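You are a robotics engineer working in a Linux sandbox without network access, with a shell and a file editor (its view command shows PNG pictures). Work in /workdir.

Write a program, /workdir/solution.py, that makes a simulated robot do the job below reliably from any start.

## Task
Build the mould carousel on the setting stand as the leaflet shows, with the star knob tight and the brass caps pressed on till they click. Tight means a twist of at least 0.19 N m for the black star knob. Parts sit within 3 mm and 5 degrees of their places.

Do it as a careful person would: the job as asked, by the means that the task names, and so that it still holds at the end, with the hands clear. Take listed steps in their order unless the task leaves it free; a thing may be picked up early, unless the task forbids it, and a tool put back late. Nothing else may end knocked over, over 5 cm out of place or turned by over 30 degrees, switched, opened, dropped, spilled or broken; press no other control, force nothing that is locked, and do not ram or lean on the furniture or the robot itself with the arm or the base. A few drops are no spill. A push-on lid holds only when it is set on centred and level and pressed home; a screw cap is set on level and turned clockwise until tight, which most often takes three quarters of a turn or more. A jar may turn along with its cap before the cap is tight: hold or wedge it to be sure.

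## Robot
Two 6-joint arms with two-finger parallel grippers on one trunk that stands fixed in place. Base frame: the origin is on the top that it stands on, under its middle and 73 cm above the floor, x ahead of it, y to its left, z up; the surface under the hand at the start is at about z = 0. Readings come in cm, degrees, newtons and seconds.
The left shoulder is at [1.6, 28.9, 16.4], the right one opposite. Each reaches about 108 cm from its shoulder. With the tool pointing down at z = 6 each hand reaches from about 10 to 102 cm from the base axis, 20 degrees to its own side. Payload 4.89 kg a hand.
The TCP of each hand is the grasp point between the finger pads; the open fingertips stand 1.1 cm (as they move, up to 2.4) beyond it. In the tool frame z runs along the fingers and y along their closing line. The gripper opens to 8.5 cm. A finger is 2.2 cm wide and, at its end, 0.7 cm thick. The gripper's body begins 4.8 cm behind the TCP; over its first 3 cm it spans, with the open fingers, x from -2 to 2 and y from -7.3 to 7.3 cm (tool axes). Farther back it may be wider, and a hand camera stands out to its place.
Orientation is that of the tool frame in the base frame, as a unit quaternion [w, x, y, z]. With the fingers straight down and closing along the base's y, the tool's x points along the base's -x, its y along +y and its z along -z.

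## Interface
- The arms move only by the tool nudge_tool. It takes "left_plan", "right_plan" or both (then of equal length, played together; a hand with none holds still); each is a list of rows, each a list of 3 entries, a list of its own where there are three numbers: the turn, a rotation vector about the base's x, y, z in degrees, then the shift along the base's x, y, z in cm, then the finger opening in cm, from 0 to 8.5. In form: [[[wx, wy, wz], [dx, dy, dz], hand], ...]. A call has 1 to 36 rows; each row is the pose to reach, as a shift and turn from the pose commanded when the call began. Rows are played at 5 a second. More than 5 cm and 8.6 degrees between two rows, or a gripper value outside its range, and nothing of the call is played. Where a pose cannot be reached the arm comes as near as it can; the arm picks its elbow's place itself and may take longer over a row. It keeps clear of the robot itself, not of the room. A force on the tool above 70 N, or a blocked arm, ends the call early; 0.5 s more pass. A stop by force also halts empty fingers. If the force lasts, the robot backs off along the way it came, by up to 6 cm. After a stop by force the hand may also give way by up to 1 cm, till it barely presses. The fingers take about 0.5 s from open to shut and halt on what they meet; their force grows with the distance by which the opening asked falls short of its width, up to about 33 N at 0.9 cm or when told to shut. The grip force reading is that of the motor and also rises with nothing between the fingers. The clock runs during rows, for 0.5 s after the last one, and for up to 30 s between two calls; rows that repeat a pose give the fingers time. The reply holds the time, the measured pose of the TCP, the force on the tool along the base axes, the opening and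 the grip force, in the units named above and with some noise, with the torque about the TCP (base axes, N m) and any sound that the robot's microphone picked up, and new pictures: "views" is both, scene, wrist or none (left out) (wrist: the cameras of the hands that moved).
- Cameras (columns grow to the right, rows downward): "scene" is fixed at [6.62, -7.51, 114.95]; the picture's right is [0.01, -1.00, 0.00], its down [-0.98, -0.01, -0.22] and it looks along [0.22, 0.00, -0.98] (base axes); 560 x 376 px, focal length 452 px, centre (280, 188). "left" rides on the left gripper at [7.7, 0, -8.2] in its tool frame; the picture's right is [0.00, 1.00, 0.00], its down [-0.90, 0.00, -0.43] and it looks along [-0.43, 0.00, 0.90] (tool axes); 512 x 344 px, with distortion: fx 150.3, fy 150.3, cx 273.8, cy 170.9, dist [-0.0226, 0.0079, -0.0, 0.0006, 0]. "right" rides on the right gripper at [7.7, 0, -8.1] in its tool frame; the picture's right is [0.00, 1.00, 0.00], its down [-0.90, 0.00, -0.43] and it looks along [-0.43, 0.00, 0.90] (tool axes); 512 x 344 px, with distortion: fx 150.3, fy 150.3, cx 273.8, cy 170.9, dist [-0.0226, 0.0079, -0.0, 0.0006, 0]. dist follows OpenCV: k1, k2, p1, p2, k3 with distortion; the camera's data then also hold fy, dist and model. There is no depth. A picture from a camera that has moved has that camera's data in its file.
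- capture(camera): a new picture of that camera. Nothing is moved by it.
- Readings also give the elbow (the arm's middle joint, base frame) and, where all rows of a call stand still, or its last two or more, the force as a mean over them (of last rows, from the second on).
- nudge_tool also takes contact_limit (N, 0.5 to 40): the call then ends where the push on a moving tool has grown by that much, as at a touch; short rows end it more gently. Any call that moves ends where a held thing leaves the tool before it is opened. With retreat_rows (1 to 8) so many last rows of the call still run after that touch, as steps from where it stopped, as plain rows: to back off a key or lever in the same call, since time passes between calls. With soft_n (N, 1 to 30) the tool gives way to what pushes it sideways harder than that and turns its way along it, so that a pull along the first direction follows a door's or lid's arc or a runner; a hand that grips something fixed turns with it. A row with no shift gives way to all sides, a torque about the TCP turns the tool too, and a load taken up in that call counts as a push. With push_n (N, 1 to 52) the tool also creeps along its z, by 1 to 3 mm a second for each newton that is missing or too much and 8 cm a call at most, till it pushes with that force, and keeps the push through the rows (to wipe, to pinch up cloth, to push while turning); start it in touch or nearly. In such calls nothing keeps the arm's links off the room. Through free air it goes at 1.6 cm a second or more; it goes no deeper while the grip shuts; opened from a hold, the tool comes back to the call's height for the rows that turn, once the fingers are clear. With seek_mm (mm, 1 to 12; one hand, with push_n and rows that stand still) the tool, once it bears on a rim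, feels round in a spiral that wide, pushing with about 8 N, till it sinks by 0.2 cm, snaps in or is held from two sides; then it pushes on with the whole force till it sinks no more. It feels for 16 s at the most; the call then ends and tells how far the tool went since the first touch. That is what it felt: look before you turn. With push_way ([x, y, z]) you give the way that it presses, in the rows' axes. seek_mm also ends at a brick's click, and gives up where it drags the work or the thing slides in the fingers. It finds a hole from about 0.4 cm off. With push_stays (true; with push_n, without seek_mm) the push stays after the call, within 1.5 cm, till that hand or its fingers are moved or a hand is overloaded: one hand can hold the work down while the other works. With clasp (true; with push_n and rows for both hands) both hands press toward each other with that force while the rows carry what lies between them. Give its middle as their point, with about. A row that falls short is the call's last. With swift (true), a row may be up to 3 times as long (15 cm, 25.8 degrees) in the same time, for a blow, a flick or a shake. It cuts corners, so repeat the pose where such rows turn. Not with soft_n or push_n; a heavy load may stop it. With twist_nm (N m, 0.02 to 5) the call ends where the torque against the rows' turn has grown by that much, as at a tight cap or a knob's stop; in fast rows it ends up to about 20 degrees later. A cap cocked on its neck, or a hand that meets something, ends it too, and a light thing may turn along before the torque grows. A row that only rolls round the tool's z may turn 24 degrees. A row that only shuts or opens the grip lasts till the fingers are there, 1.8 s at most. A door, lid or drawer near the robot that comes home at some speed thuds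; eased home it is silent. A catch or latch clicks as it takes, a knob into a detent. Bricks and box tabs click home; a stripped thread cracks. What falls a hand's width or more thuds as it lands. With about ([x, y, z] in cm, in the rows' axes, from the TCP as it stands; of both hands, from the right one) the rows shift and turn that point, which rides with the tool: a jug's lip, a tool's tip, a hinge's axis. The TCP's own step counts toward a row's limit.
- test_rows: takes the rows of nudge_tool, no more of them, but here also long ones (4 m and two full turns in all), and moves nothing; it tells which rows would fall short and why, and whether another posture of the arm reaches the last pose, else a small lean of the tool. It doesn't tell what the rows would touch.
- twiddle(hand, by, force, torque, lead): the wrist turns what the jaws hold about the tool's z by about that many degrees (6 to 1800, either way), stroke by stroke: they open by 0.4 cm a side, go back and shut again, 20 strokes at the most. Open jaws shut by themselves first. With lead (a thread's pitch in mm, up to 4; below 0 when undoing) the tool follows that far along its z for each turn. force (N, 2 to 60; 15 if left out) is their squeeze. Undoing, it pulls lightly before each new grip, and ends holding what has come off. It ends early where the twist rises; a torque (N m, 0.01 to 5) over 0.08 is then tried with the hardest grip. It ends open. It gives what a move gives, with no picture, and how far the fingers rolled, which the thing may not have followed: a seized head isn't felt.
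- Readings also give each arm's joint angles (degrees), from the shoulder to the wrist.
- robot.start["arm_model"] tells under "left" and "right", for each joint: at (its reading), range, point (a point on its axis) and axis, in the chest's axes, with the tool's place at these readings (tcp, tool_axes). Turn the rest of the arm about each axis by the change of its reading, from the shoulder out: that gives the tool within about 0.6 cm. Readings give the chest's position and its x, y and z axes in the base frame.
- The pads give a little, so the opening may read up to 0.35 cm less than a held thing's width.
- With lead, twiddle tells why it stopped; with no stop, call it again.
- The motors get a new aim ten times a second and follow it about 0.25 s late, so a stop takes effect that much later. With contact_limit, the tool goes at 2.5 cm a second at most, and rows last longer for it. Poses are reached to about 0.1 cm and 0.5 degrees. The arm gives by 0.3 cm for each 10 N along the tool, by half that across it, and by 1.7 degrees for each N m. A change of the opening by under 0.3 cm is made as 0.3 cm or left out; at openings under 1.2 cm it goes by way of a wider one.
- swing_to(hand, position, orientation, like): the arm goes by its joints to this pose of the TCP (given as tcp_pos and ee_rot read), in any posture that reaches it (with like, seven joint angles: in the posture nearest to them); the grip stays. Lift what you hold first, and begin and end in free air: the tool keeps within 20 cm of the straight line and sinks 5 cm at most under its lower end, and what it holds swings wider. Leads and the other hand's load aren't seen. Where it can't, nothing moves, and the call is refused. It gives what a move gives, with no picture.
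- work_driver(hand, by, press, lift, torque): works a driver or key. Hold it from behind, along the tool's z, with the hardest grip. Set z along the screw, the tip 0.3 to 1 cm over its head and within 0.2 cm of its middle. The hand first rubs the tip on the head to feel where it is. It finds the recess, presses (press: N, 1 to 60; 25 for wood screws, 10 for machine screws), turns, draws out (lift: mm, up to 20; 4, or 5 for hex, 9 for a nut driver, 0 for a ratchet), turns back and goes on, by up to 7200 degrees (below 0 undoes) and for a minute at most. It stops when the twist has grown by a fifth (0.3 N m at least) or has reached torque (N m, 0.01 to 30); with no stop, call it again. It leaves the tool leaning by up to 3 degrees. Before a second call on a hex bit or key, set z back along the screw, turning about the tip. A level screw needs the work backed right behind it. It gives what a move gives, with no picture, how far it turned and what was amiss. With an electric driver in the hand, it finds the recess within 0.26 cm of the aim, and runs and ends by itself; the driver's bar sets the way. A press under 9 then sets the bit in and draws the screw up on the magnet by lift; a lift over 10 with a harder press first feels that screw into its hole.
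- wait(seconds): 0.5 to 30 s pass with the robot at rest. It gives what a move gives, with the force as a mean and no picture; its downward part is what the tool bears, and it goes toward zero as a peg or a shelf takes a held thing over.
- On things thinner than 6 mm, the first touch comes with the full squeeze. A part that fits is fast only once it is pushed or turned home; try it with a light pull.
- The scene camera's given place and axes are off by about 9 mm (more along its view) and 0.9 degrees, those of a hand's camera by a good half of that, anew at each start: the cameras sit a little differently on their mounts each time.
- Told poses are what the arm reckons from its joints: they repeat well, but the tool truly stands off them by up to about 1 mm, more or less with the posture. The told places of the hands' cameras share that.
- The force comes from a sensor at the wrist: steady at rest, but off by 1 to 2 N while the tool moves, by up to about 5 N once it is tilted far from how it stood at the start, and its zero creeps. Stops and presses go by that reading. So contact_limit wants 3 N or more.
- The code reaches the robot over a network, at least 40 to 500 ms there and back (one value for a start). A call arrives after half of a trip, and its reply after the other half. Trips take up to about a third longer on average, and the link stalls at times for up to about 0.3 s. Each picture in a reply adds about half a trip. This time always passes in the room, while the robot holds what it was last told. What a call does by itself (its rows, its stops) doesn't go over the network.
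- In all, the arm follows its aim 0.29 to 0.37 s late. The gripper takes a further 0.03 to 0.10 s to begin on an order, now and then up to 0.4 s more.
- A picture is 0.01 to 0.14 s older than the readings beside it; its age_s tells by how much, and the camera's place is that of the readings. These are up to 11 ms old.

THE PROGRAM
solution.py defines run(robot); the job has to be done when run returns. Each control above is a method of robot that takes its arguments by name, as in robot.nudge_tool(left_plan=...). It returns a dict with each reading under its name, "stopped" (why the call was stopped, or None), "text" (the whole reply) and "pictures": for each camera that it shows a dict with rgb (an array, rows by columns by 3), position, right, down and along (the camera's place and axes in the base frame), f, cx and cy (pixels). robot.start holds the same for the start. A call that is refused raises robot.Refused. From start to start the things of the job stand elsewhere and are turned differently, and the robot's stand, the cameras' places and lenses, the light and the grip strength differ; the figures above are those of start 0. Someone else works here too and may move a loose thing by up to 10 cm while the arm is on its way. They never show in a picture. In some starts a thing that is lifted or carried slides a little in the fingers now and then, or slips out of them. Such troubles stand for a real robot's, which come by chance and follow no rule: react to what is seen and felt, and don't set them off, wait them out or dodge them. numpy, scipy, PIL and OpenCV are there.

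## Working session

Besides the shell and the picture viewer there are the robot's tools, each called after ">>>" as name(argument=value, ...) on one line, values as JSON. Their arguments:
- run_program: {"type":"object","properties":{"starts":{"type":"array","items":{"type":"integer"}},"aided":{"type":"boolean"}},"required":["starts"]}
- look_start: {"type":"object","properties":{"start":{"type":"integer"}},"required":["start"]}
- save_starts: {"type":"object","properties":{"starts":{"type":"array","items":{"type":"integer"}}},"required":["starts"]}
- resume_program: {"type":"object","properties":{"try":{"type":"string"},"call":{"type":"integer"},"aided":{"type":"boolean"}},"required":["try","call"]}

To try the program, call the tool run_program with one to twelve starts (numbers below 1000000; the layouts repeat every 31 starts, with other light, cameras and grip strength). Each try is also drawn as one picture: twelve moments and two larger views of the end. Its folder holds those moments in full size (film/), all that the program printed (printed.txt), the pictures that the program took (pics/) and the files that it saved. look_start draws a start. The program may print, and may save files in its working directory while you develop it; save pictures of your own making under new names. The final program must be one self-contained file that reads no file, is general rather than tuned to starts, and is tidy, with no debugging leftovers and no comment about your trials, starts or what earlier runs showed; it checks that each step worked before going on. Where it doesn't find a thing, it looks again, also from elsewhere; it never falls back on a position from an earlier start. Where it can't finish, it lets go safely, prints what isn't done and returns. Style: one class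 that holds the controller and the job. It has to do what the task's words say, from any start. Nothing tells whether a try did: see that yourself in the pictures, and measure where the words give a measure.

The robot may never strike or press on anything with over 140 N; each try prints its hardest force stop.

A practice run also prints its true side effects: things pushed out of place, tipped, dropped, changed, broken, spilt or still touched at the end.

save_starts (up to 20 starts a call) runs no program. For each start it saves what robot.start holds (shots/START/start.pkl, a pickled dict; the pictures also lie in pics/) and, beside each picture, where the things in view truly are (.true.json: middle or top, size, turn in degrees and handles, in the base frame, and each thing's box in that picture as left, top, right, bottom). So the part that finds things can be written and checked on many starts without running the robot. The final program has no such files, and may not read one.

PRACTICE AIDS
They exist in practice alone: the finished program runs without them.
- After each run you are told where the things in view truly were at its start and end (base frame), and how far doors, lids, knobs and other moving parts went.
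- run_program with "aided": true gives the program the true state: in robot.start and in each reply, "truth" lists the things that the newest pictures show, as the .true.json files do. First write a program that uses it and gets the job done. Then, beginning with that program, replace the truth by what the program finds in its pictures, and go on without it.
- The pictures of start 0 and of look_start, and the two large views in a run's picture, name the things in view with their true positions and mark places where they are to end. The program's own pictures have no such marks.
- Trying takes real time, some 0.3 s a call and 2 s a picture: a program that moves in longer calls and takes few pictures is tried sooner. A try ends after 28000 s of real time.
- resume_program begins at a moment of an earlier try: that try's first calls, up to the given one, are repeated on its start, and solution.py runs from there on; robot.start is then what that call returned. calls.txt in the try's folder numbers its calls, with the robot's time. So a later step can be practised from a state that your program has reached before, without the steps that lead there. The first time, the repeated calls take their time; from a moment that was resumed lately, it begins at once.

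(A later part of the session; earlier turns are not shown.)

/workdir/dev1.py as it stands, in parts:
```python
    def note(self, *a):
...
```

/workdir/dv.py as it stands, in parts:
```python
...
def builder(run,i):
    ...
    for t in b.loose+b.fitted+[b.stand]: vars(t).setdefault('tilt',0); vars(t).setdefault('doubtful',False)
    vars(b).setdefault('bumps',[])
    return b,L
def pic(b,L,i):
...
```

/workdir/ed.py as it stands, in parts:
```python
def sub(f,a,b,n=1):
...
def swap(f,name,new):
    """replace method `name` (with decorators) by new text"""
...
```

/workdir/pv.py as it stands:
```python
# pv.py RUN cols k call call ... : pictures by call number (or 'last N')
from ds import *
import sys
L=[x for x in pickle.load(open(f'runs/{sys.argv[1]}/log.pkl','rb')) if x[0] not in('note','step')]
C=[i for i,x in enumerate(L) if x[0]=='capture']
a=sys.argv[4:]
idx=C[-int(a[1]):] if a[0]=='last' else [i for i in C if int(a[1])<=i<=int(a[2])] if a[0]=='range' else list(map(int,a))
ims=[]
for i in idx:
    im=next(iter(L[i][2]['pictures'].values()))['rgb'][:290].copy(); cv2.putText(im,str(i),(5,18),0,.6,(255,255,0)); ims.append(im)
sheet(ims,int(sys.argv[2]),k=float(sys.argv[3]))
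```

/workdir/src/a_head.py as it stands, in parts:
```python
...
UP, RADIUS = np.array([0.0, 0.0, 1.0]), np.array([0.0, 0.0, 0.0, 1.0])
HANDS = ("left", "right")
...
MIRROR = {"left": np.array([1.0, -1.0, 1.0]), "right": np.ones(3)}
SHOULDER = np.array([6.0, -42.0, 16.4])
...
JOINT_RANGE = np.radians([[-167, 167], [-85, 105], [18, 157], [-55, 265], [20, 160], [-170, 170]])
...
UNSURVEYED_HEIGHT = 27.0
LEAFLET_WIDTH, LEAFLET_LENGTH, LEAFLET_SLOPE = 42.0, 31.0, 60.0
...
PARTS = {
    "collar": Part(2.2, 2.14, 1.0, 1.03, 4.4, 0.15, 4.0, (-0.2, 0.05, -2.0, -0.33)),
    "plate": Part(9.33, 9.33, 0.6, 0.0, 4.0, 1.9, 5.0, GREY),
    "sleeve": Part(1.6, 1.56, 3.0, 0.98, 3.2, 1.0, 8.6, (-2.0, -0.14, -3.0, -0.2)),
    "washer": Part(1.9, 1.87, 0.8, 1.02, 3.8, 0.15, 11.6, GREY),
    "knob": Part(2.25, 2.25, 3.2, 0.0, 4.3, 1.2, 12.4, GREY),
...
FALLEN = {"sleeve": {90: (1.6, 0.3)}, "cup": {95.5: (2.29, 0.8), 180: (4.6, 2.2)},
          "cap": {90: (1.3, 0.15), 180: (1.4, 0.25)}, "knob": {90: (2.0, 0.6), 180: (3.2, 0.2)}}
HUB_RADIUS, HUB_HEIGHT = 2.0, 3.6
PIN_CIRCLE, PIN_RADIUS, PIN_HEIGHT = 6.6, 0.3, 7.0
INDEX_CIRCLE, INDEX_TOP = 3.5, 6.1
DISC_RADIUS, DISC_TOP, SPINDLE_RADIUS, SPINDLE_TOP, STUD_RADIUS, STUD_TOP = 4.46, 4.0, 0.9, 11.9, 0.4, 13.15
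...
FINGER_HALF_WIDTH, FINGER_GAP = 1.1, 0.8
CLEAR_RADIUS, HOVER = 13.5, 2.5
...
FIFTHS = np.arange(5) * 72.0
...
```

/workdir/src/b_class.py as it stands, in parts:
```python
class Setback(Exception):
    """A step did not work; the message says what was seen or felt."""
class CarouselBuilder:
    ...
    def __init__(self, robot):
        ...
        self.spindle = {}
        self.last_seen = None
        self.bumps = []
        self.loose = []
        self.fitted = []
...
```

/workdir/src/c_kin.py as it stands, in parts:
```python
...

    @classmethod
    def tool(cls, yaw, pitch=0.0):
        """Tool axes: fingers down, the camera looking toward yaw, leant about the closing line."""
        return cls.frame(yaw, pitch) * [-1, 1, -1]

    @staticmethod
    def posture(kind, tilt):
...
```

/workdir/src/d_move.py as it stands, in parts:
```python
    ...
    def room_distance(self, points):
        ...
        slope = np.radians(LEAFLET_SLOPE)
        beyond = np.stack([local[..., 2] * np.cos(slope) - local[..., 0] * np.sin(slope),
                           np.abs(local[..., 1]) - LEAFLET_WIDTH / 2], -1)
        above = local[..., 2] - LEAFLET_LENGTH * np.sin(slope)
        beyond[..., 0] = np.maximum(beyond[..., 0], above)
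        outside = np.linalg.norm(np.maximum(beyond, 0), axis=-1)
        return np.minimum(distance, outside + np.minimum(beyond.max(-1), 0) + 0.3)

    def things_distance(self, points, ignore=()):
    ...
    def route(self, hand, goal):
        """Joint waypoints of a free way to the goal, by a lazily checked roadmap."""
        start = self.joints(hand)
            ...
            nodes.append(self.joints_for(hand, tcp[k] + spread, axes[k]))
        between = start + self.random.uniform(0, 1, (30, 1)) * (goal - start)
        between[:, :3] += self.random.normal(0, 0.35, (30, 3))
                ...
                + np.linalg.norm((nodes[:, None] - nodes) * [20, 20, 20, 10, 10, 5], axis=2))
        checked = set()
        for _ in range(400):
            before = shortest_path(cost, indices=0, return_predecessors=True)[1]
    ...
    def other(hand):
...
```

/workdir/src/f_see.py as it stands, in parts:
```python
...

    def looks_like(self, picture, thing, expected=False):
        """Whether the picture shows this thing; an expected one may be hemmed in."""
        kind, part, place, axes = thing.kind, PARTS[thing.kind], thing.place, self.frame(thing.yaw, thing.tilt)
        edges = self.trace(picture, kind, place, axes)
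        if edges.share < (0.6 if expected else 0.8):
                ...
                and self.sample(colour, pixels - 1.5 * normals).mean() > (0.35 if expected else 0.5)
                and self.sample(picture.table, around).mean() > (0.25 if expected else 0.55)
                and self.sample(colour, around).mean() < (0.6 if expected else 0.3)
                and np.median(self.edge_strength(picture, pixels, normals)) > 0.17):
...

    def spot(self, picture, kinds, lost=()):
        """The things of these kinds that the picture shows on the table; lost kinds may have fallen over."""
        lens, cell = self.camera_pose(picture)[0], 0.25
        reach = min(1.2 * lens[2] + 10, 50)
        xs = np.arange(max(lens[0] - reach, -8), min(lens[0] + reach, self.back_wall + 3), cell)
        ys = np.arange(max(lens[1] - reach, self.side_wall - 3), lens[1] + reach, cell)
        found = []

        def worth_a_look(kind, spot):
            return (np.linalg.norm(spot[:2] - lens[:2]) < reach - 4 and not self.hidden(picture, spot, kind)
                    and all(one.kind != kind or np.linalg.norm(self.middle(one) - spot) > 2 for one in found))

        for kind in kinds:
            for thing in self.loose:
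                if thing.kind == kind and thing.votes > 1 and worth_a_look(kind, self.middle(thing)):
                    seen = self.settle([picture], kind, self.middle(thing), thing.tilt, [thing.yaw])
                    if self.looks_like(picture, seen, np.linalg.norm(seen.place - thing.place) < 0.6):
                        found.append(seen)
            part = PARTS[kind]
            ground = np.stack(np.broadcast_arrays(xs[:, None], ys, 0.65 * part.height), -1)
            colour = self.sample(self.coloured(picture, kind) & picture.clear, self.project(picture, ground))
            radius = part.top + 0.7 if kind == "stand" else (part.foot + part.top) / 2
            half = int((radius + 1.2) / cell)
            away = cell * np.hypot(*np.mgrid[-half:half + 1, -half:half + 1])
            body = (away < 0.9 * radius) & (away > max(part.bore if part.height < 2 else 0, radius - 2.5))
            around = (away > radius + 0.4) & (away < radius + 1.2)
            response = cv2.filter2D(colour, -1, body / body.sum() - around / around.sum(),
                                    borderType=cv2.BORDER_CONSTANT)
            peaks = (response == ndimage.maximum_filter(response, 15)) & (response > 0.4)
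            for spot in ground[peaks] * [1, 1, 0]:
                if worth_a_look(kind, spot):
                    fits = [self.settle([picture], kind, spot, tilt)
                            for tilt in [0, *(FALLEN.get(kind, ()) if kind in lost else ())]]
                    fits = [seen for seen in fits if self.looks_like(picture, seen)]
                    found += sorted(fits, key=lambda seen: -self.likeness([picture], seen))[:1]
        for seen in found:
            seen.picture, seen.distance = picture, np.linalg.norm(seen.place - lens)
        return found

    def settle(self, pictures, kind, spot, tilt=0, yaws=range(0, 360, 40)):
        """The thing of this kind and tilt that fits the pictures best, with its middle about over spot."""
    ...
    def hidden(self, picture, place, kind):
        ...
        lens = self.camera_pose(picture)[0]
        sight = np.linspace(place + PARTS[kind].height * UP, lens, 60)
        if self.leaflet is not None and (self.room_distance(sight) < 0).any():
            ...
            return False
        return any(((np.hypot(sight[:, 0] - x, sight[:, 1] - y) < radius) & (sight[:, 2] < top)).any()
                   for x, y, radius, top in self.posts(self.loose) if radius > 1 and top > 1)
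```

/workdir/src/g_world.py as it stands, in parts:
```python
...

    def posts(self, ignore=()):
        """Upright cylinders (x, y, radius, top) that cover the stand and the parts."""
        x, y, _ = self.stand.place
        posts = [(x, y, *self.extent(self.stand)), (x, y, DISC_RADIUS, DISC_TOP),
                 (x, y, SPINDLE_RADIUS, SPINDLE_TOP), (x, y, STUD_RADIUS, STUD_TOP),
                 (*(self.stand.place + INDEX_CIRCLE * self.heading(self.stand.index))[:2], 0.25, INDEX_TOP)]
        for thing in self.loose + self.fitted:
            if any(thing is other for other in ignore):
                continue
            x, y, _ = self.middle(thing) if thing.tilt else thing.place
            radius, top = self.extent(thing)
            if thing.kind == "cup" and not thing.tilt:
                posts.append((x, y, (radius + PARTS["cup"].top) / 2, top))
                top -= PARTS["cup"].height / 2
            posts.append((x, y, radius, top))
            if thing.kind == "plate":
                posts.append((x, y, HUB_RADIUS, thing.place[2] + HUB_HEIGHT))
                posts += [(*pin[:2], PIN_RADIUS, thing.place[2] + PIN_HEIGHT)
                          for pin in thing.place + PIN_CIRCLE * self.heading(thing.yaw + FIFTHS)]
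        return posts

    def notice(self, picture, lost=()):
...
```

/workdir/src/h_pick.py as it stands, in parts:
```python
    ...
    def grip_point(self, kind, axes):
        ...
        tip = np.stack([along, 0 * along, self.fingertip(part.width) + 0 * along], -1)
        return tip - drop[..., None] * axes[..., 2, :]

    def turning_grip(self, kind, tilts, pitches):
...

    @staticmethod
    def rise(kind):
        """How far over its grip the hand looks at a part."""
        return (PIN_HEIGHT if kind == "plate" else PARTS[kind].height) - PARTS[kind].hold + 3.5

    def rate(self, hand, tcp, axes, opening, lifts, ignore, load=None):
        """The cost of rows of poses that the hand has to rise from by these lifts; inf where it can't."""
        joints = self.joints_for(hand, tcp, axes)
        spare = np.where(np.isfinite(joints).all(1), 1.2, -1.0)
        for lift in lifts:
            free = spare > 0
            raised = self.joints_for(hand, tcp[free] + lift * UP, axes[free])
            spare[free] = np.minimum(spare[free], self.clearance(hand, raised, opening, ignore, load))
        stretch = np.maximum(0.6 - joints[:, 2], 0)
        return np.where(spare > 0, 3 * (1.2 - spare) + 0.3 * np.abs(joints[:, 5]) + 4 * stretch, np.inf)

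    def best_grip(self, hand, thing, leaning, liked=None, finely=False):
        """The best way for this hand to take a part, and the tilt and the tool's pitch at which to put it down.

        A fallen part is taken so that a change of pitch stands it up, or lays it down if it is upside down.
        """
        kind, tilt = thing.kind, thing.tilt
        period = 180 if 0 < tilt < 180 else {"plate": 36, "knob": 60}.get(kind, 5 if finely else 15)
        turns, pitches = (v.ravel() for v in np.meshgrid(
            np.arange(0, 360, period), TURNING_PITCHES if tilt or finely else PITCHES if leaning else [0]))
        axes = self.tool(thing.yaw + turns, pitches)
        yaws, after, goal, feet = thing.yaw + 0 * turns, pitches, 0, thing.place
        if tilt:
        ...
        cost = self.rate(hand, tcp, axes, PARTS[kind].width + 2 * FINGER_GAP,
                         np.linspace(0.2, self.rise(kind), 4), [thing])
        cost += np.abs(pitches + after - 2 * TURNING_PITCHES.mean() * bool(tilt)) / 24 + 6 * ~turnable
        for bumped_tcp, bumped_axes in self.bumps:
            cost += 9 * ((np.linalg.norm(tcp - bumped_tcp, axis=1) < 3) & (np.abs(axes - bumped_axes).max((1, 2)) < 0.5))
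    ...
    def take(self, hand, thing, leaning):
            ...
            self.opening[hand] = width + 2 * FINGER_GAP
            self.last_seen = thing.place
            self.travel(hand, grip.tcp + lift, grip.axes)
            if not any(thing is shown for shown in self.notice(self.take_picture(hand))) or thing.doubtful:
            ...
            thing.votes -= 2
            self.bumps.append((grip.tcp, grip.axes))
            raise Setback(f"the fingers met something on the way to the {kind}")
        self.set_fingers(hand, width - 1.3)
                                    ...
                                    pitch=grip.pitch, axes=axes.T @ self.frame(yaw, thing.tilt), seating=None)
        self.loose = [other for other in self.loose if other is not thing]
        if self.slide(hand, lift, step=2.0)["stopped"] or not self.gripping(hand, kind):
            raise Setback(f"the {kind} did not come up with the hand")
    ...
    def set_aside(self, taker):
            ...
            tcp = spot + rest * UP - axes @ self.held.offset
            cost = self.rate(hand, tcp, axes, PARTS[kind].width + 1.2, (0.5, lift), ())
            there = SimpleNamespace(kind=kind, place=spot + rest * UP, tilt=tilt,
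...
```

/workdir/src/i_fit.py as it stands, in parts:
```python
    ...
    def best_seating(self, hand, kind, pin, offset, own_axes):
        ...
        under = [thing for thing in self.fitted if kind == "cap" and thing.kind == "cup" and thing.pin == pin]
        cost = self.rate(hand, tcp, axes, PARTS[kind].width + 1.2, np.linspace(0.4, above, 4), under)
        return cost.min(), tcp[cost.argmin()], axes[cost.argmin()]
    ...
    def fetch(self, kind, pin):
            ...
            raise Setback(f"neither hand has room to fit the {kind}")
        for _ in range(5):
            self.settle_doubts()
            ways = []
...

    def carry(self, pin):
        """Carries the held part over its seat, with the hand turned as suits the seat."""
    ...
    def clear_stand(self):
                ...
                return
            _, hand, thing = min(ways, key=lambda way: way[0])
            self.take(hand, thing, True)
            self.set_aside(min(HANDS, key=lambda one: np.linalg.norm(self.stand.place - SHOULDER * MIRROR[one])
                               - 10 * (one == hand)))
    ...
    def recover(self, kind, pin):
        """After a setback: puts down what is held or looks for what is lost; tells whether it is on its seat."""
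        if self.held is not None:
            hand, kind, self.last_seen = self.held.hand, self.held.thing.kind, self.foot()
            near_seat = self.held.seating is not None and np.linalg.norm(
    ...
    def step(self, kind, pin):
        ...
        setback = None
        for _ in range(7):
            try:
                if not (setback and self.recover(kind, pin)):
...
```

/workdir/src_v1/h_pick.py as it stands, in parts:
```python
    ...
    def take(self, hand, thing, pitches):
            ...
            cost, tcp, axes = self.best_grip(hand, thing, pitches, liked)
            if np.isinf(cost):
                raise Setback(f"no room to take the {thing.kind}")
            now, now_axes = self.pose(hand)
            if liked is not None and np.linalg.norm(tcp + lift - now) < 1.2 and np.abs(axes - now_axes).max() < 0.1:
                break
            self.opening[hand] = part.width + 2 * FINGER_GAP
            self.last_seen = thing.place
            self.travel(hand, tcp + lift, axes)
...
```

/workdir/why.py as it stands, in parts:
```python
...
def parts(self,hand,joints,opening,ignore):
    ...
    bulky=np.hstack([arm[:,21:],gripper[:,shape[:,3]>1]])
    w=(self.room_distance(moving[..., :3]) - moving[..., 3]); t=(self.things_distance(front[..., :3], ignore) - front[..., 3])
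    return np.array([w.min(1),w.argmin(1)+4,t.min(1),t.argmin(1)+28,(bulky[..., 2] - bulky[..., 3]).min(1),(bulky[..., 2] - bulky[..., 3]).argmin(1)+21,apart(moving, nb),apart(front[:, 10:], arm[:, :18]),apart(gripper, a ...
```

View /workdir/tmp/a.png

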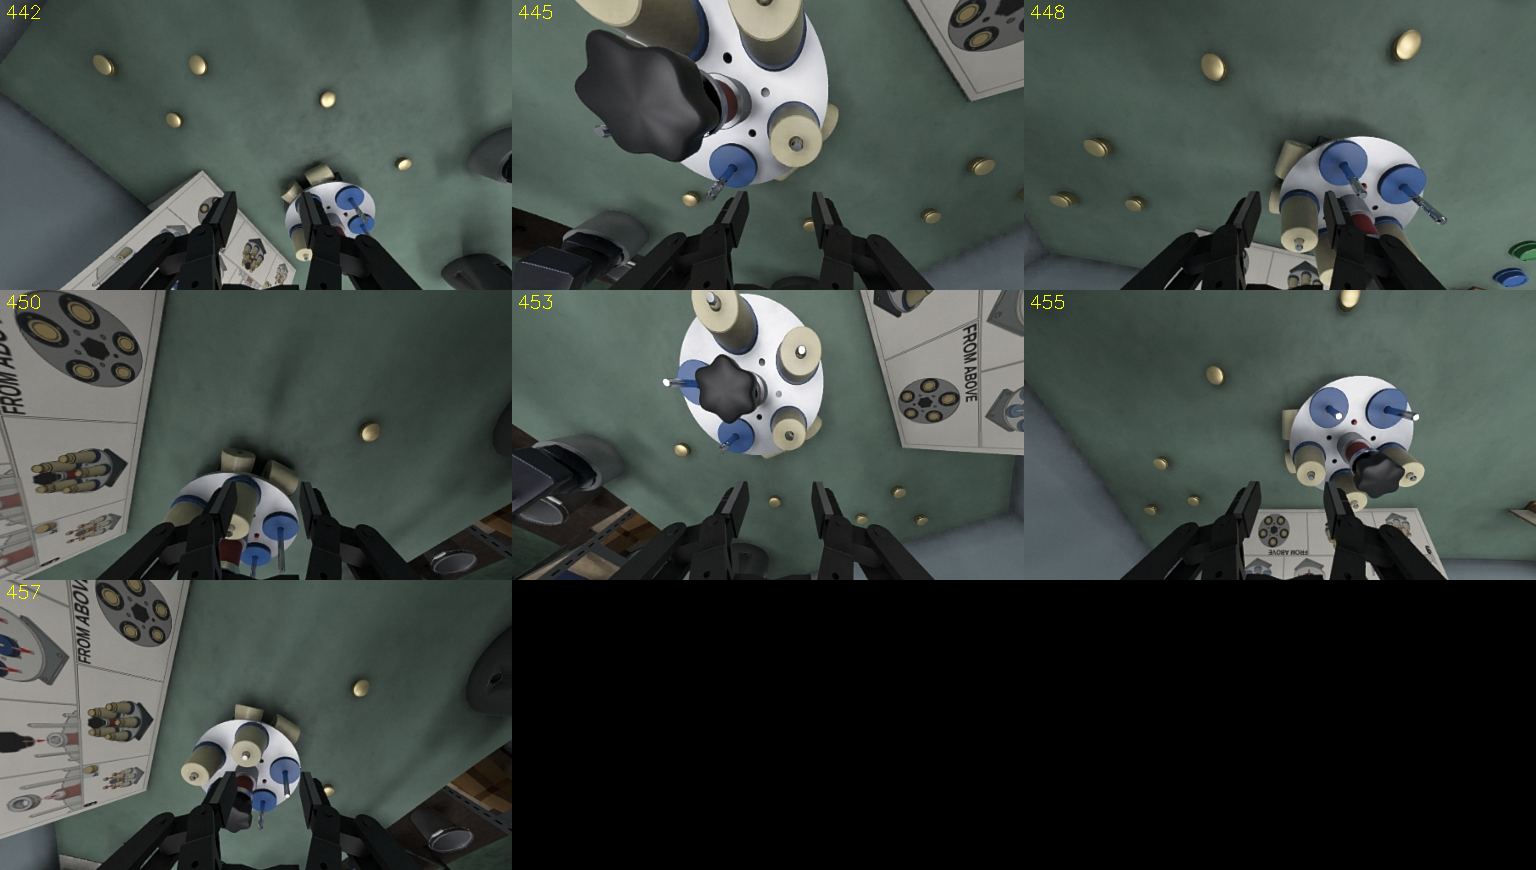

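```bash
cd /workdir && cp -r src src_v2 && cat > tmp/p.py <<'E'
from ed import *
# --- obstacle model
swap('d_move','things_distance','''
    @staticmethod
    def distance_outside(*beyond):
        """Distance to a body, from how far points lie beyond its bounds in ways that stand square to each other."""
        beyond = np.stack(beyond, -1)
        return np.linalg.norm(np.maximum(beyond, 0), axis=-1) + np.minimum(beyond.max(-1), 0)

    def foot_distance(self, points):
        """Distance of points to the stand's square foot."""
        x, y, z = np.moveaxis((points - self.stand.place) @ self.frame(self.stand.yaw), -1, 0)
        half = PARTS["stand"].top
        return self.distance_outside(np.abs(x) - half, np.abs(y) - half, z - PARTS["stand"].height)

    def things_distance(self, points, ignore=()):
        """Distance of points to what stands on the table; before the survey, to all it might be."""
        if self.clutter is None:
            return points[..., 2] - UNSURVEYED_HEIGHT
        distance = np.minimum(self.clutter.query(points, distance_upper_bound=14)[0], 14)
        distance = np.minimum(distance - 0.7 - 0.1 * np.clip(points[..., 2], 0, 13), self.foot_distance(points))
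        for post in self.posts(ignore):
            distance = np.minimum(distance, self.post_distance(points, *post))
        return distance

    def post_distance(self, points, x, y, radius, bottom, top):
        return self.distance_outside(np.hypot(points[..., 0] - x, points[..., 1] - y) - radius,
                                     np.maximum(points[..., 2] - top, bottom - points[..., 2]))
''')
sub('d_move','''        beyond = np.stack([local[..., 2] * np.cos(slope) - local[..., 0] * np.sin(slope),
                           np.abs(local[..., 1]) - LEAFLET_WIDTH / 2], -1)
        above = local[..., 2] - LEAFLET_LENGTH * np.sin(slope)
        beyond[..., 0] = np.maximum(beyond[..., 0], above)
        outside = np.linalg.norm(np.maximum(beyond, 0), axis=-1)
        return np.minimum(distance, outside + np.minimum(beyond.max(-1), 0) + 0.3)
''','''        before = local[..., 2] * np.cos(slope) - local[..., 0] * np.sin(slope)
        above = local[..., 2] - LEAFLET_LENGTH * np.sin(slope)
        beside = np.abs(local[..., 1]) - LEAFLET_WIDTH / 2
        return np.minimum(distance, self.distance_outside(np.maximum(before, above), beside) + 0.3)
''')
swap('g_world','posts','''
    def posts(self, ignore=()):
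        """Upright cylinders (x, y, radius, bottom, top) that cover the parts and the stand above its foot."""
        x, y, _ = self.stand.place
        posts = [(x, y, DISC_RADIUS, 0, DISC_TOP), (x, y, SPINDLE_RADIUS, 0, SPINDLE_TOP), (x, y, STUD_RADIUS, 0, STUD_TOP),
                 (*(self.stand.place + INDEX_CIRCLE * self.heading(self.stand.index))[:2], 0.25, 0, INDEX_TOP)]
        for thing in self.loose + self.fitted:
            if any(thing is other for other in ignore):
                continue
            x, y, bottom = self.middle(thing)
            radius, height = self.extent(thing)
            if thing.kind == "cup" and not thing.tilt:
                posts.append((x, y, (radius + PARTS["cup"].top) / 2, bottom, bottom + height))
                height /= 2
            posts.append((x, y, radius, bottom, bottom + height))
            if thing.kind == "plate":
                posts.append((x, y, HUB_RADIUS, bottom, bottom + HUB_HEIGHT))
                posts += [(*pin[:2], PIN_RADIUS, bottom, bottom + PIN_HEIGHT)
                          for pin in thing.place + PIN_CIRCLE * self.heading(thing.yaw + FIFTHS)]
        return posts
''')
swap('c_kin','middle','''
    @classmethod
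    def middle(cls, thing):
        """The spot under the middle of a thing, on what it rests on."""
        return thing.place - cls.foot_for(thing.kind, 0.0, thing.yaw, thing.tilt)
''')
swap('c_kin','extent','''
    @staticmethod
    def extent(thing):
        """Radius and height of an upright cylinder round a thing's middle that covers it."""
        part = PARTS[thing.kind]
        if 0 < thing.tilt < 180:
            return np.hypot(part.foot, part.height / 2) - 0.2, 2 * part.foot
        return part.foot, part.height
''')
sub('f_see','''        return any(((np.hypot(sight[:, 0] - x, sight[:, 1] - y) < radius) & (sight[:, 2] < top)).any()
                   for x, y, radius, top in self.posts(self.loose) if radius > 1 and top > 1)''',
'''        return any((self.post_distance(sight, *post) < 0).any() for post in self.posts(self.loose) if post[2] > 1)''')
sub('f_see','lens, 60)','lens, 100)')
# --- spotting on the stand's foot and on the plate
swap('f_see','spot','''
    def spot(self, picture, kinds, lost=()):
        """The things of these kinds that the picture shows; lost kinds may have fallen over or lie on the plate."""
        lens = self.camera_pose(picture)[0]
        reach = min(1.2 * lens[2] + 10, 50)
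        found = []

        def worth_a_look(kind, spot):
            return (np.linalg.norm(spot[:2] - lens[:2]) < reach - 4 and not self.hidden(picture, spot, kind)
                    and all(one.kind != kind or np.linalg.norm(self.middle(one) - spot) > 2 for one in found))

        for kind in kinds:
            for thing in self.loose:
                if thing.kind == kind and thing.votes > 1 and worth_a_look(kind, self.middle(thing)):
                    seen = self.settle([picture], kind, self.middle(thing), thing.tilt, [thing.yaw])
                    if self.looks_like(picture, seen, np.linalg.norm(seen.place - thing.place) < 0.6):
                        found.append(seen)
            spots = self.patches(picture, kind, 0.0, reach)
            if kind in lost:
                spots = self.by_the_stand(picture, kind, spots, reach)
            for spot in spots:
                if worth_a_look(kind, spot):
                    fits = [self.settle([picture], kind, spot, tilt)
                            for tilt in [0, *(FALLEN.get(kind, ()) if kind in lost else ())]]
                    fits = [seen for seen in fits if self.looks_like(picture, seen, False, kind in lost)]
                    found += sorted(fits, key=lambda seen: -self.likeness([picture], seen))[:1]
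        for seen in found:
            seen.picture, seen.distance = picture, np.linalg.norm(seen.place - lens)
        return found

    def patches(self, picture, kind, level, reach):
        """The spots at this level over which the picture shows a patch of this part's colour and size."""
        part, lens, cell = PARTS[kind], self.camera_pose(picture)[0], 0.25
        xs = np.arange(max(lens[0] - reach, -8), min(lens[0] + reach, self.back_wall + 3), cell)
        ys = np.arange(max(lens[1] - reach, self.side_wall - 3), lens[1] + reach, cell)
        ground = np.stack(np.broadcast_arrays(xs[:, None], ys, level), -1)
        colour = self.sample(self.coloured(picture, kind) & picture.clear,
                             self.project(picture, ground + 0.65 * part.height * UP))
        radius = part.top + 0.7 if kind == "stand" else (part.foot + part.top) / 2
        half = int((radius + 1.2) / cell)
        away = cell * np.hypot(*np.mgrid[-half:half + 1, -half:half + 1])
        body = (away < 0.9 * radius) & (away > max(part.bore if part.height < 2 else 0, radius - 2.5))
        around = (away > radius + 0.4) & (away < radius + 1.2)
        response = cv2.filter2D(colour, -1, body / body.sum() - around / around.sum(), borderType=cv2.BORDER_CONSTANT)
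        return ground[(response == ndimage.maximum_filter(response, 15)) & (response > 0.4)]

    def by_the_stand(self, picture, kind, spots, reach):
        """Adds the patches on the stand's foot and on the fitted plate to those on the table."""
        part, raised = PARTS[kind], self.patches(picture, kind, PARTS["stand"].height, reach)
        spots = np.vstack([spots[self.foot_distance(spots) > 0], raised[self.foot_distance(raised) <= 0]])
        if any(thing.kind == "plate" for thing in self.fitted):
            raised = self.patches(picture, kind, PARTS["ring"].seat, reach)
            spots = np.vstack([spots, raised[np.hypot(*(raised - self.stand.place).T[:2]) < PARTS["plate"].foot]])
        return spots[np.all([self.post_distance(spots + 0.6 * part.height * UP, *post) > 0.3 * min(part.foot, part.height)
                             for post in self.posts(self.loose)], 0)]
''')
sub('f_see','''    def looks_like(self, picture, thing, expected=False):
        """Whether the picture shows this thing; an expected one may be hemmed in."""
        kind, part, place, axes = thing.kind, PARTS[thing.kind], thing.place, self.frame(thing.yaw, thing.tilt)
''','''    def looks_like(self, picture, thing, expected, lost=False):
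        """Whether the picture shows this thing; an expected one may be hemmed in, and so may a lost one by the stand."""
        kind, part, place, axes = thing.kind, PARTS[thing.kind], thing.place, self.frame(thing.yaw, thing.tilt)
        by_stand = (expected or lost) and np.hypot(*(place - self.stand.place)[:2]) < PARTS["plate"].foot + 1.5
''')
sub('f_see','''                and self.sample(picture.table, around).mean() > (0.25 if expected else 0.55)
''','''                and (by_stand or self.sample(picture.table, around).mean() > (0.25 if expected else 0.55))
''')
# --- not over the carousel
sub('d_move','''        between = start + self.random''','''        if load is not None:
            round_stand = self.stand.place + CLEAR_RADIUS * self.heading(np.arange(0, 360, 30.0)) + tcp[1, 2] * UP
            nodes.append(self.joints_for(hand, round_stand, axes[1]))
        between = start + self.random''')
sub('d_move','''        checked = set()
''','''        if load is not None and len(self.fitted) > 1:
            ways = np.linspace(places[:, None], places, 30) - self.stand.place
            over_plate = (np.hypot(ways[..., 0], ways[..., 1]) < PARTS["plate"].foot + 2).mean(0)
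            cost += 6 * over_plate * np.linalg.norm(places[:, None] - places, axis=2)
        checked = set()
''')
sub('d_move','''"""Joint waypoints of a free way to the goal, by a lazily checked roadmap."""''','''"""Joint waypoints of a free way to the goal, by a lazily checked roadmap; loads go round the carousel."""''')
# --- rate with shifts
swap('h_pick','rate','''
    def rate(self, hand, tcp, axes, opening, shifts, ignore):
        """The cost of rows of poses from which the hand has to get to all these shifts; inf where it can't."""
        joints = self.joints_for(hand, tcp, axes)
        spare = np.where(np.isfinite(joints).all(1), 1.2, -1.0)
        for shift in shifts:
            free = spare > 0
            shifted = self.joints_for(hand, (tcp + shift)[free], axes[free])
            spare[free] = np.minimum(spare[free], self.clearance(hand, shifted, opening, ignore))
        stretch = np.maximum(0.6 - joints[:, 2], 0)
        return np.where(spare > 0, 3 * (1.2 - spare) + 0.3 * np.abs(joints[:, 5]) + 4 * stretch, np.inf)
''')
sub('h_pick','''np.linspace(0.2, self.rise(kind), 4), [thing])
''','''np.linspace(0.2 * UP, self.rise(kind) * UP, 4), [thing])
        if self.overhung(thing):
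            cost += np.inf
''')
sub('h_pick','(0.5, lift), ())','(0.5 * UP, lift * UP), ())')
sub('i_fit','np.linspace(0.4, above, 4), under)','np.linspace(0.4 * UP, above * UP, 4), under)')
sub('h_pick','''        return tip - drop[..., None] * axes[..., 2, :]
''','''        onward = np.cross(axes[..., :, 1], UP) * np.sign(lean)[..., None]
        deeper = 0.3 * min(part.height, 3) * lean[..., None] ** 2 * np.einsum("...ij,...i->...j", axes, onward)
        return tip - drop[..., None] * axes[..., 2, :] + deeper
''')
sub('h_pick','''    def best_grip(self''','''    def overhung(self, thing):
        """Whether the fitted plate is in the way of lifting a loose part."""
        x, y, z = self.middle(thing) - self.stand.place
        return (len(self.fitted) > 1 and z < PARTS["plate"].seat
                and np.hypot(x, y) < PARTS["plate"].foot + self.extent(thing)[0])

    def best_grip(self''')
# --- tabu for any grip that led to a setback
sub('h_pick','''            self.last_seen = thing.place
''','''            self.last_seen, self.trying = thing.place, (grip.tcp, grip.axes)
''')
sub('h_pick','''            self.bumps.append((grip.tcp, grip.axes))
''','')
sub('h_pick','for bumped_tcp, bumped_axes in self.bumps:','for failed_tcp, failed_axes in self.failed_grips:')
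sub('h_pick','bumped_','failed_',0)
sub('h_pick','''        self.loose = [other for other in self.loose if other is not thing]
        if self.slide''','''        self.loose, self.trying = [other for other in self.loose if other is not thing], None
        if self.slide''')
sub('b_class','''        self.last_seen = None
        self.bumps = []
''','''        self.last_seen = self.trying = None
        self.failed_grips = []
''')
sub('i_fit','''        if self.held is not None:
            hand, kind, self.last_seen''','''        if self.trying is not None:
            self.failed_grips.append(self.trying)
            self.trying = None
        if self.held is not None:
            hand, kind, self.last_seen''')
# --- shove
s=open('src/h_pick.py').read()
s+='''
    def best_shove(self, hand, thing):
        """The best way for this hand's shut fingers to push a part to a place with more room."""
        middle, radius = self.middle(thing), self.extent(thing)[0]
        yaws, pitches, turns, lengths = (v.ravel() for v in np.meshgrid(
            np.arange(0, 360, 15), (-40, -20, 0, 20, 40, 55, 65, 72), (0, 90, 180, 270), (5, 9)))
        axes, ways = self.tool(yaws, pitches), self.heading(yaws + turns)
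        along, lean = axes[:, :, 2], np.abs(axes[:, 2, :1])
        tips = middle - (radius + 1.7) * ways + 0.8 * along * [1, 1, 0] + (0.25 + FINGER_HALF_WIDTH * lean) * UP
        tcp, sweep, back = tips - self.fingertip(0) * along, (lengths[:, None] + 1) * ways, -7 * along
        touching = [other for other in self.loose
                    if np.linalg.norm(self.middle(other) - middle) < radius + self.extent(other)[0] + 1.5]
        track = middle + 0.4 * UP + np.linspace(0 * ways, lengths[:, None] * ways, 6)
        gaps = np.minimum(self.things_distance(track, touching), self.room_distance(track))
        over_end = track[-1] * [1, 1, 0] + np.array([0.4, 5.3, 12])[:, None, None] * UP
        from_foot = np.hypot(*(track[-1] - SHOULDER * MIRROR[hand]).T[:2])
        room = np.min([*self.things_distance(over_end, touching), self.room_distance(track[-1]) - 4, from_foot - 18], 0)
        cost = 2 * np.maximum(8 - room, 0) + np.abs(pitches) / 40 + 1.5 * (turns % 180 == 0) + 0.2 * lengths
        cost[gaps.min(0) < min(gaps[0, 0], PARTS[thing.kind].foot) - 0.4] = np.inf
        for shifts, ignore in (([share * back for share in (0, 0.33, 0.67, 1)], ()),
                               ([share * sweep + out * back for share in (0.33, 0.67, 1) for out in (0, 0.5, 1)], touching)):
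            left = np.isfinite(cost)
            cost[left] += self.rate(hand, tcp[left], axes[left], 0.0, [shift[left] for shift in shifts], ignore) / 2
        best = (cost + self.random.uniform(0, 1, len(cost))).argmin()
        return SimpleNamespace(cost=cost[best], hand=hand, tcp=tcp[best], axes=axes[best],
                               sweep=sweep[best], back=back[best])

    def shove(self, thing):
        """Pushes a part out of a place where it cannot be taken, and looks where it has got to."""
        plan = min((self.best_shove(hand, thing) for hand in HANDS), key=lambda one: one.cost)
        self.note("shove", thing.kind, self.middle(thing), plan)
        if np.isinf(plan.cost):
            raise Setback(f"no room to take the {thing.kind}")
        self.opening[plan.hand] = 0.0
        self.travel(plan.hand, plan.tcp + plan.back, plan.axes)
        self.go(plan.hand, plan.tcp + plan.back, plan.axes, 0.1)
        if not self.slide(plan.hand, -plan.back, step=0.4, contact_limit=6)["stopped"]:
            self.slide(plan.hand, plan.sweep, step=0.4, contact_limit=10)
        self.slide(plan.hand, plan.back - 0.05 * plan.sweep, step=1.5)
        self.loose = [other for other in self.loose if other is not thing]
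        self.opening[plan.hand] = 8.5
        self.search(thing.kind, self.middle(thing) + plan.sweep)
'''
open('src/h_pick.py','w').write(s)
sub('i_fit','''            if np.isinf(cost):
                for picture in self.circle(self.looker(thing.place), thing.place, STUD_TOP + 6):
                    self.carve(picture)
                    self.notice(picture)
                raise Setback(f"no room to take the {kind}")
            self.take(hand, thing, leaning)
''','''            if np.isinf(cost):
                self.make_room(thing)
                continue
            self.take(hand, thing, leaning)
''')
sub('i_fit','''    def carry(self, pin):''','''    def make_room(self, thing):
        """Looks closer at what hems a part in; pushes the part out if it still cannot be taken."""
        for picture in self.circle(self.looker(thing.place), thing.place, STUD_TOP + 6):
            self.carve(picture)
            self.notice(picture, [thing.kind])
        if any(thing is other for other in self.loose) and all(
                np.isinf(self.best_grip(hand, thing, True).cost) for hand in HANDS):
            self.shove(thing)

    def carry(self, pin):''')
sub('i_fit','''            _, hand, thing = min(ways, key=lambda way: way[0])
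            self.take(hand, thing, True)
''','''            cost, hand, thing = min(ways, key=lambda way: way[0])
            if np.isinf(cost):
                self.make_room(thing)
                continue
            self.take(hand, thing, True)
''')
sub('i_fit','''        for _ in range(5):
            self.settle_doubts()''','''        for _ in range(7):
            self.settle_doubts()''')
sub('dv.py',"    vars(b).setdefault('bumps',[])\n","")
E
PYTHONPATH=. python3 tmp/p.py; ./mk.sh dev1.py dev_tail.py; cat > t_x.py <<'E'
from why import *
import time
B=S.CarouselBuilder
b,L=builder('016_start9',1); b.readings=L[54][2]
for p in (60,-40,0): A=b.tool(30.,p); print(p,A[:,2],A@b.grip_point('cup',A),A@(b.grip_point('cup',A)-[0,0,b.fingertip(4.1)]))
t=[t for t in b.loose if t.kind=='cap'][1]
for h in S.HANDS: g=b.best_grip(h,t,True); print(h,g.cost,g.pitch,b.yaw_of(g.axes))
b,L=builder('016_start44',9); b.readings=L[330][2]
t=[t for t in b.loose if t.kind=='ring'][0]; print(t.place)
for h in S.HANDS:
    g=b.best_grip(h,t,True); print(h,g.cost,g.pitch,b.yaw_of(g.axes)); t0=time.time(); print(b.best_shove(h,t),time.time()-t0)
b,L=builder('016_start10',13); b.readings=L[440][2]
b.loose=[t for t in b.loose if t.kind!='cup']
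for i in (442,445,448,450,453,455,457):
    sh=b.notice(pic(b,L,i),['cup']); print(i,[(t.kind,b.middle(t),round(t.yaw),t.tilt) for t in sh if t.kind=='cup'])
for t in b.loose:
  if t.kind=='cup':
    for h in S.HANDS: t0=time.time(); print(b.best_shove(h,t),time.time()-t0)
E
python3 t_x.py
```

```text
60 [-0.75 -0.43 -0.5 ] [-0.72 -0.42 -4.28] [ 0.97  0.56 -3.15]
-40 [ 0.56  0.32 -0.77] [ 0.35  0.2  -4.63] [-0.91 -0.52 -2.91]
0 [-0. -0. -1.] [ 0.    0.   -4.45] [ 0.   0.  -2.2]
left 3.236700396588022 0 -90.00000000000001
right 3.62044502232651 0 -90.00000000000001
[  3.28 -57.98   0.  ]
left inf -40 0.0
namespace(cost=np.float64(inf), hand='left', tcp=array([ -2.07, -57.98,   2.81]), axes=array([[-0.77, -0.  ,  0.64],
       [-0.  ,  1.  ,  0.  ],
       [-0.64,  0.  , -0.77]]), sweep=array([6., 0., 0.]), back=array([-4.5 , -0.  ,  5.36])) 0.19078874588012695
right inf -40 0.0
namespace(cost=np.float64(inf), hand='right', tcp=array([ -2.07, -57.98,   2.81]), axes=array([[-0.77, -0.  ,  0.64],
       [-0.  ,  1.  ,  0.  ],
       [-0.64,  0.  , -0.77]]), sweep=array([6., 0., 0.]), back=array([-4.5 , -0.  ,  5.36])) 0.29578542709350586
442 [('cup', array([ 33.14, -14.51,   0.  ]), -173, 95.5)]
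445 []
448 [('cup', array([ 33.18, -14.58,   0.  ]), -174, 95.5)]
450 [('cup', array([ 33.99, -14.81,   0.  ]), 0, 180), ('cup', array([ 39.76, -14.8 ,   0.  ]), 0, 180)]
453 []
455 []
457 [('cup', array([ 33.21, -14.56,   0.  ]), -177, 95.5)]
namespace(cost=np.float64(inf), hand='left', tcp=array([ 27.42, -14.56,   2.81]), axes=array([[-0.77, -0.  ,  0.64],
       [-0.  ,  1.  ,  0.  ],
       [-0.64,  0.  , -0.77]]), sweep=array([6., 0., 0.]), back=array([-4.5 , -0.  ,  5.36])) 0.7378809452056885
namespace(cost=np.float64(inf), hand='right', tcp=array([ 27.42, -14.56,   2.81]), axes=array([[-0.77, -0.  ,  0.64],
       [-0.  ,  1.  ,  0.  ],
       [-0.64,  0.  , -0.77]]), sweep=array([6., 0., 0.]), back=array([-4.5 , -0.  ,  5.36])) 0.39507412910461426
namespace(cost=np.float64(inf), hand='left', tcp=array([ 34.71, -14.8 ,   2.81]), axes=array([[-0.77, -0.  ,  0.64],
       [-0.  ,  1.  ,  0.  ],
       [-0.64,  0.  , -0.77]]), sweep=array([6., 0., 0.]), back=array([-4.5 , -0.  ,  5.36])) 0.44284510612487793
namespace(cost=np.float64(16.991675017045434), hand='right', tcp=array([ 43.89, -13.96,   2.54]), axes=array([[-0.29,  0.87, -0.41],
       [ 0.5 ,  0.5 ,  0.71],
       [ 0.82,  0.  , -0.57]]), sweep=array([-5.2, -3. ,  0. ]), back=array([ 2.87, -4.97,  4.02])) 0.5043892860412598
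```

```bash
cd /workdir && sed -i 's/apart(front\[:, 10:\], arm\[:, :18\]),apart(gripper/apart(np.hstack([arm[:, 38:], gripper + S.HAND_GAPS[:, None] * S.RADIUS]), arm[:, :18] + S.LINK_GAPS[:, None] * S.RADIUS),apart(gripper/' why.py && cat > t_x.py <<'E'
from why import *
B=S.CarouselBuilder
b,L=builder('016_start10',13); b.readings=L[440][2]
b.loose=[t for t in b.loose if t.kind!='cup']
t=NS(kind='cup',place=np.array([35.47,-14.37,2.29]),yaw=-176,tilt=95.5,votes=4,doubtful=False); b.loose.append(t)
print(b.stand.place,b.stand.yaw,b.middle(t),b.plate().yaw,b.side_wall)
middle,radius=b.middle(t),b.extent(t)[0]
for yaw,turn in ((-90,90),(-90,270),(-105,90),(-75,270)):
  for pitch in (40,55,65,72):
    A=b.tool(float(yaw),pitch); way=b.heading(yaw+turn); along=A[:,2]
    tip=middle-(radius+1.7)*way+.8*along*[1,1,0]+(.25+1.1*abs(A[2,0]))*S.UP; tcp=tip-b.fingertip(0)*along
    J=b.joints_for('right',tcp+np.array([0,3,6,10])[:,None]*way,np.tile(A,(4,1,1)))
    if np.isfinite(J).all(): P=parts(b,'right',J,0,[t]); print(yaw,turn,pitch,P[:,2],P[:,3],P[:,[0,4,7]].min(0))
    else: print(yaw,pitch,'reach')
E
python3 t_x.py
```

```text
[35.61 -5.93  0.  ] 0.01903125000000002 [ 33.19 -14.53   0.  ] -72.31788174525434 -58.5
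-90 40 reach
-90 55 reach
-90 65 reach
-90 72 reach
-90 40 reach
-90 55 reach
-90 65 reach
-90 72 reach
-105 40 reach
-105 55 reach
-105 65 reach
-105 72 reach
-75 270 40 [-0.22 -0.33  0.26  2.17] [78. 61. 61. 61.] [8.75 3.41 1.32]
-75 270 55 [0.35 0.4  1.01 2.61] [78. 60. 60. 53.] [5.79 2.53 1.85]
-75 270 65 [0.27 0.94 1.52 2.2 ] [47. 60. 60. 80.] [3.85 1.8  3.14]
-75 270 72 [0.17 0.94 1.65 1.16] [47. 47. 50. 80.] [2.52 1.2  4.48]
```

```bash
cd /workdir && cat > t_x.py <<'E'
from why import *
B=S.CarouselBuilder
b,L=builder('016_start44',9); b.readings=L[330][2]
print([ (j['range']) for j in L[0][2]['arm_model']['right']['joints']] if 'joints' in L[0][2]['arm_model']['right'] else L[0][2]['arm_model']['right'])
t=[t for t in b.loose if t.kind=='ring'][0]; print(t.place,b.side_wall)
hand='right'
turns,pit=(v.ravel() for v in np.meshgrid(np.arange(0,360,5),np.arange(-60,81,5)))
axes=b.tool(turns,pit); tcp=t.place-np.einsum('nij,nj->ni',axes,b.grip_point('ring',axes))
best=None
for lift in (.2,4.2):
    J=b.joints_for(hand,tcp+lift*S.UP,axes); okk=np.isfinite(J).all(1); P=np.full((len(J),9),-99.)
    P[okk]=parts(b,hand,J[okk],6.8,[t]); m=np.min([P[:,0]-.9,P[:,2]-.15,P[:,4]-.15,P[:,7],P[:,8]-1.2],0)
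    if best is None: best,P0,J0=m,P,J
    else: best=np.minimum(best,m)
for i in np.argsort(-best)[:8]: print(turns[i],pit[i],np.degrees(J0[i]).round(),P0[i],P[i])
E
python3 t_x.py; python3 pv.py 016_start44 2 1.5 range 0 12
```

```text
{'at': [-41.86, -24.72, 0.0, 99.36, 74.73, 90.04, -41.91], 'range': [[-170.0, 170.0], [-95.0, 112.0], [0.0, 0.0], [2.0, 164.0], [-66.0, 273.0], [-170.0, 170.0], [-175.0, 175.0]], 'point': [[6.0, -42.0, 0.0], [15.21, -31.72, 0.0], [15.21, -31.72, 0.0], [-6.77, -29.62, 38.61], [21.38, -54.84, 49.0], [29.86, -45.38, 49.0], [37.31, -52.07, 39.01]], 'axis': [[0.0, 0.0, 1.0], [0.6673, 0.7448, 0.0], [0.0, 0.0, 0.0], [0.6673, 0.7448, 0.0], [-0.6673, -0.7448, 0.0], [-0.7448, 0.6673, -0.0017], [0.0008, -0.0016, -1.0]], 'slides': [False, False, False, False, False, False, False], 'tcp': [37.32, -52.09, 24.81], 'tool_axes': [[-1.0, -0.001, -0.0008], [-0.001, 1.0, -0.0016], [0.0008, -0.0016, -1.0]]}
[  3.28 -57.98   0.  ] -68.75
200 45 [-158.   -5.  149.  100.   89.    1.] [-0.21 42.   -0.34 80.    3.51 47.   36.14 -0.52 11.6 ] [-0.21 42.    1.79 76.    7.51 47.   36.22 -0.29 11.6 ]
195 50 [-162.   -1.  148.   98.   88.    2.] [ 0.95 42.   -0.97 80.    3.19 52.   35.85 -0.15 11.81] [ 0.95 42.    1.58 76.    7.19 47.   36.17 -0.   11.81]
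190 50 [-166.   -2.  150.   98.   87.    3.] [ 2.23 63.   -1.05 80.    3.19 47.   35.91 -1.05 12.  ] [ 2.23 63.    1.83 76.    7.19 47.   35.83 -0.89 12.  ]
195 70 [-163.   20.  140.   89.   88.    1.] [-0.37 42.   -0.95 80.    1.58 58.   37.42  0.8  11.76] [-0.37 42.    0.09 80.    5.58 58.   36.07  1.31 11.76]
195 65 [-162.   15.  142.   92.   88.    1.] [-0.11 42.   -1.14 80.    2.06 47.   36.46  0.73 11.77] [-0.11 42.    0.51 76.    6.06 47.   35.68  1.29 11.77]
195 45 [-162.   -6.  151.   99.   88.    2.] [ 1.39 42.   -0.5  80.    3.51 47.   36.14 -1.35 11.82] [ 1.39 42.    1.97 76.    7.51 47.   36.06 -1.1  11.82]
195 55 [-162.    5.  146.   96.   88.    2.] [ 0.55 42.   -1.29 80.    2.84 47.   35.63  0.59 11.79] [ 0.55 42.    1.2  76.    6.84 47.   36.11  1.08 11.79]
190 80 [-167.   28.  137.   85.   87.    1.] [ 1.6  33.   -1.32 80.   -0.44 58.   38.14  0.77 11.89] [ 1.6  33.   -1.21 80.    3.56 58.   36.84  1.11 11.89]
```

>>> look_start(start=13)

```text
time: 0.0
left_tcp_pos: [47.48, -0.63, 39.8]
left_ee_rot: [0.0, 0.0, 1.0, 0.0]
left_ft_force: [0.0, 0.0, 0.0]
left_torque: [0.0, 0.0, 0.0]
left_gripper_width: 8.52
left_grip_force: 0.1
left_joint angles: [32.8, 12.5, 0.0, 68.5, 81.1, 90.0, 32.8]
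left_elbow: [13.38, 36.39, 57.89]
right_tcp_pos: [40.68, -60.75, 37.25]
right_ee_rot: [0.001, 0.0, 1.0, -0.001]
right_ft_force: [0.0, 0.0, 0.0]
right_torque: [0.0, 0.0, 0.0]
right_gripper_width: 8.52
right_grip_force: 0.1
right_joint angles: [-48.3, -16.3, 0.0, 100.1, 83.9, 90.0, -48.3]
right_elbow: [-1.42, -32.6, 57.18]
chest position: [-0.02, -0.0, 16.41]
chest axes: [[1.0, 0.0, 0.0], [0.0, 1.0, 0.0], [0.0, 0.0, 1.0]]
pictures: runs/018_start13/pics/000_scene.png, runs/018_start13/pics/000_right.png, runs/018_start13/pics/000_left.png
```

View /workdir/runs/018_start13/pics/000_scene.png

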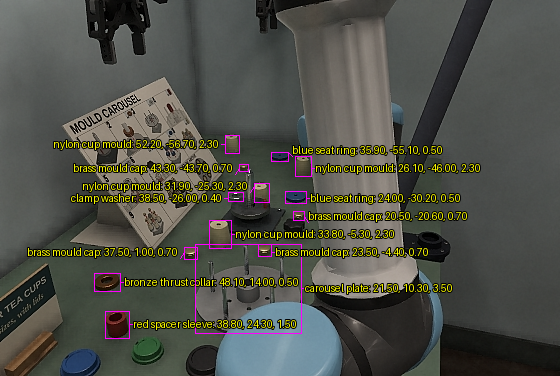

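```bash
cd /workdir && cat > t_x.py <<'E'
from why import *
B=S.CarouselBuilder
b,L=builder('016_start44',9); b.readings=L[330][2]
t=[t for t in b.loose if t.kind=='ring'][0]
hand='right'
S.JOINT_RANGE[:]=np.radians([[-169,169],[-90,110],[10,158],[-64,270],[11,169],[-174,174]])
for yaw in (-40,-30,-20,-10,0,10,20,30):
  for pit in (40,55,70):
    A=b.tool(float(yaw),pit); tcp=t.place-A@b.grip_point('ring',A)+.2*S.UP
    J=b.joints_for(hand,tcp,A)
    if np.isfinite(J).all(): print(yaw,pit,np.degrees(J[0]).round(),parts(b,hand,J,6.8,[t])[0])
D=b.clutter.data; D=D[np.hypot(D[:,0]-3.3,D[:,1]+58)<16]; print(len(D),D.min(0),D.max(0)); 
for z in (.6,3.6,8.6): print(z,[tuple(map(int,p[:2])) for p in D[abs(D[:,2]-z)<.1]][:60])
E
python3 t_x.py
```

```text
-40 40 [-99.  -7. 155. 125. 123. -51.] [-4.89 41.    5.   32.    3.8  47.   31.66  0.55  2.83]
-40 55 [-90.   7. 148. 113. 129. -35.] [-8.08 42.    5.   32.    2.84 52.   32.23  0.76  1.83]
-40 70 [-86.  21. 140.  98. 132. -19.] [-10.36  42.     5.    32.     1.58  58.    31.68   1.01   2.09]
-30 55 [-86.   6. 151. 118. 133. -40.] [-4.87 42.    5.   32.    2.84 52.   31.7   0.49  0.95]
-30 70 [-81.  19. 143. 103. 137. -23.] [-6.65 42.    4.9  44.    1.58 58.   31.06  0.66  0.91]
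-20 55 [-82.   5. 155. 126. 136. -47.] [-1.58 41.    5.   32.    2.84 47.   31.2  -0.29  0.35]
-20 70 [-76.  18. 147. 109. 141. -27.] [-2.53 42.    1.92 41.    1.58 58.   30.45  0.05 -0.25]
-10 70 [-71.  18. 152. 117. 145. -32.] [ 1.19 32.    0.57 41.    1.58 58.   29.53 -1.09 -1.29]
0 70 [-67.  18. 157. 128. 150. -39.] [ 3.47 80.    0.67 41.    1.58 58.   28.45 -2.11 -1.92]
10 [ -5.   -53.75   0.6 ] [ -4.   -52.75   5.6 ]
0.6 [(-5, -53), (-5, -52), (-4, -53)]
3.6 [(-5, -52)]
8.6 []
```

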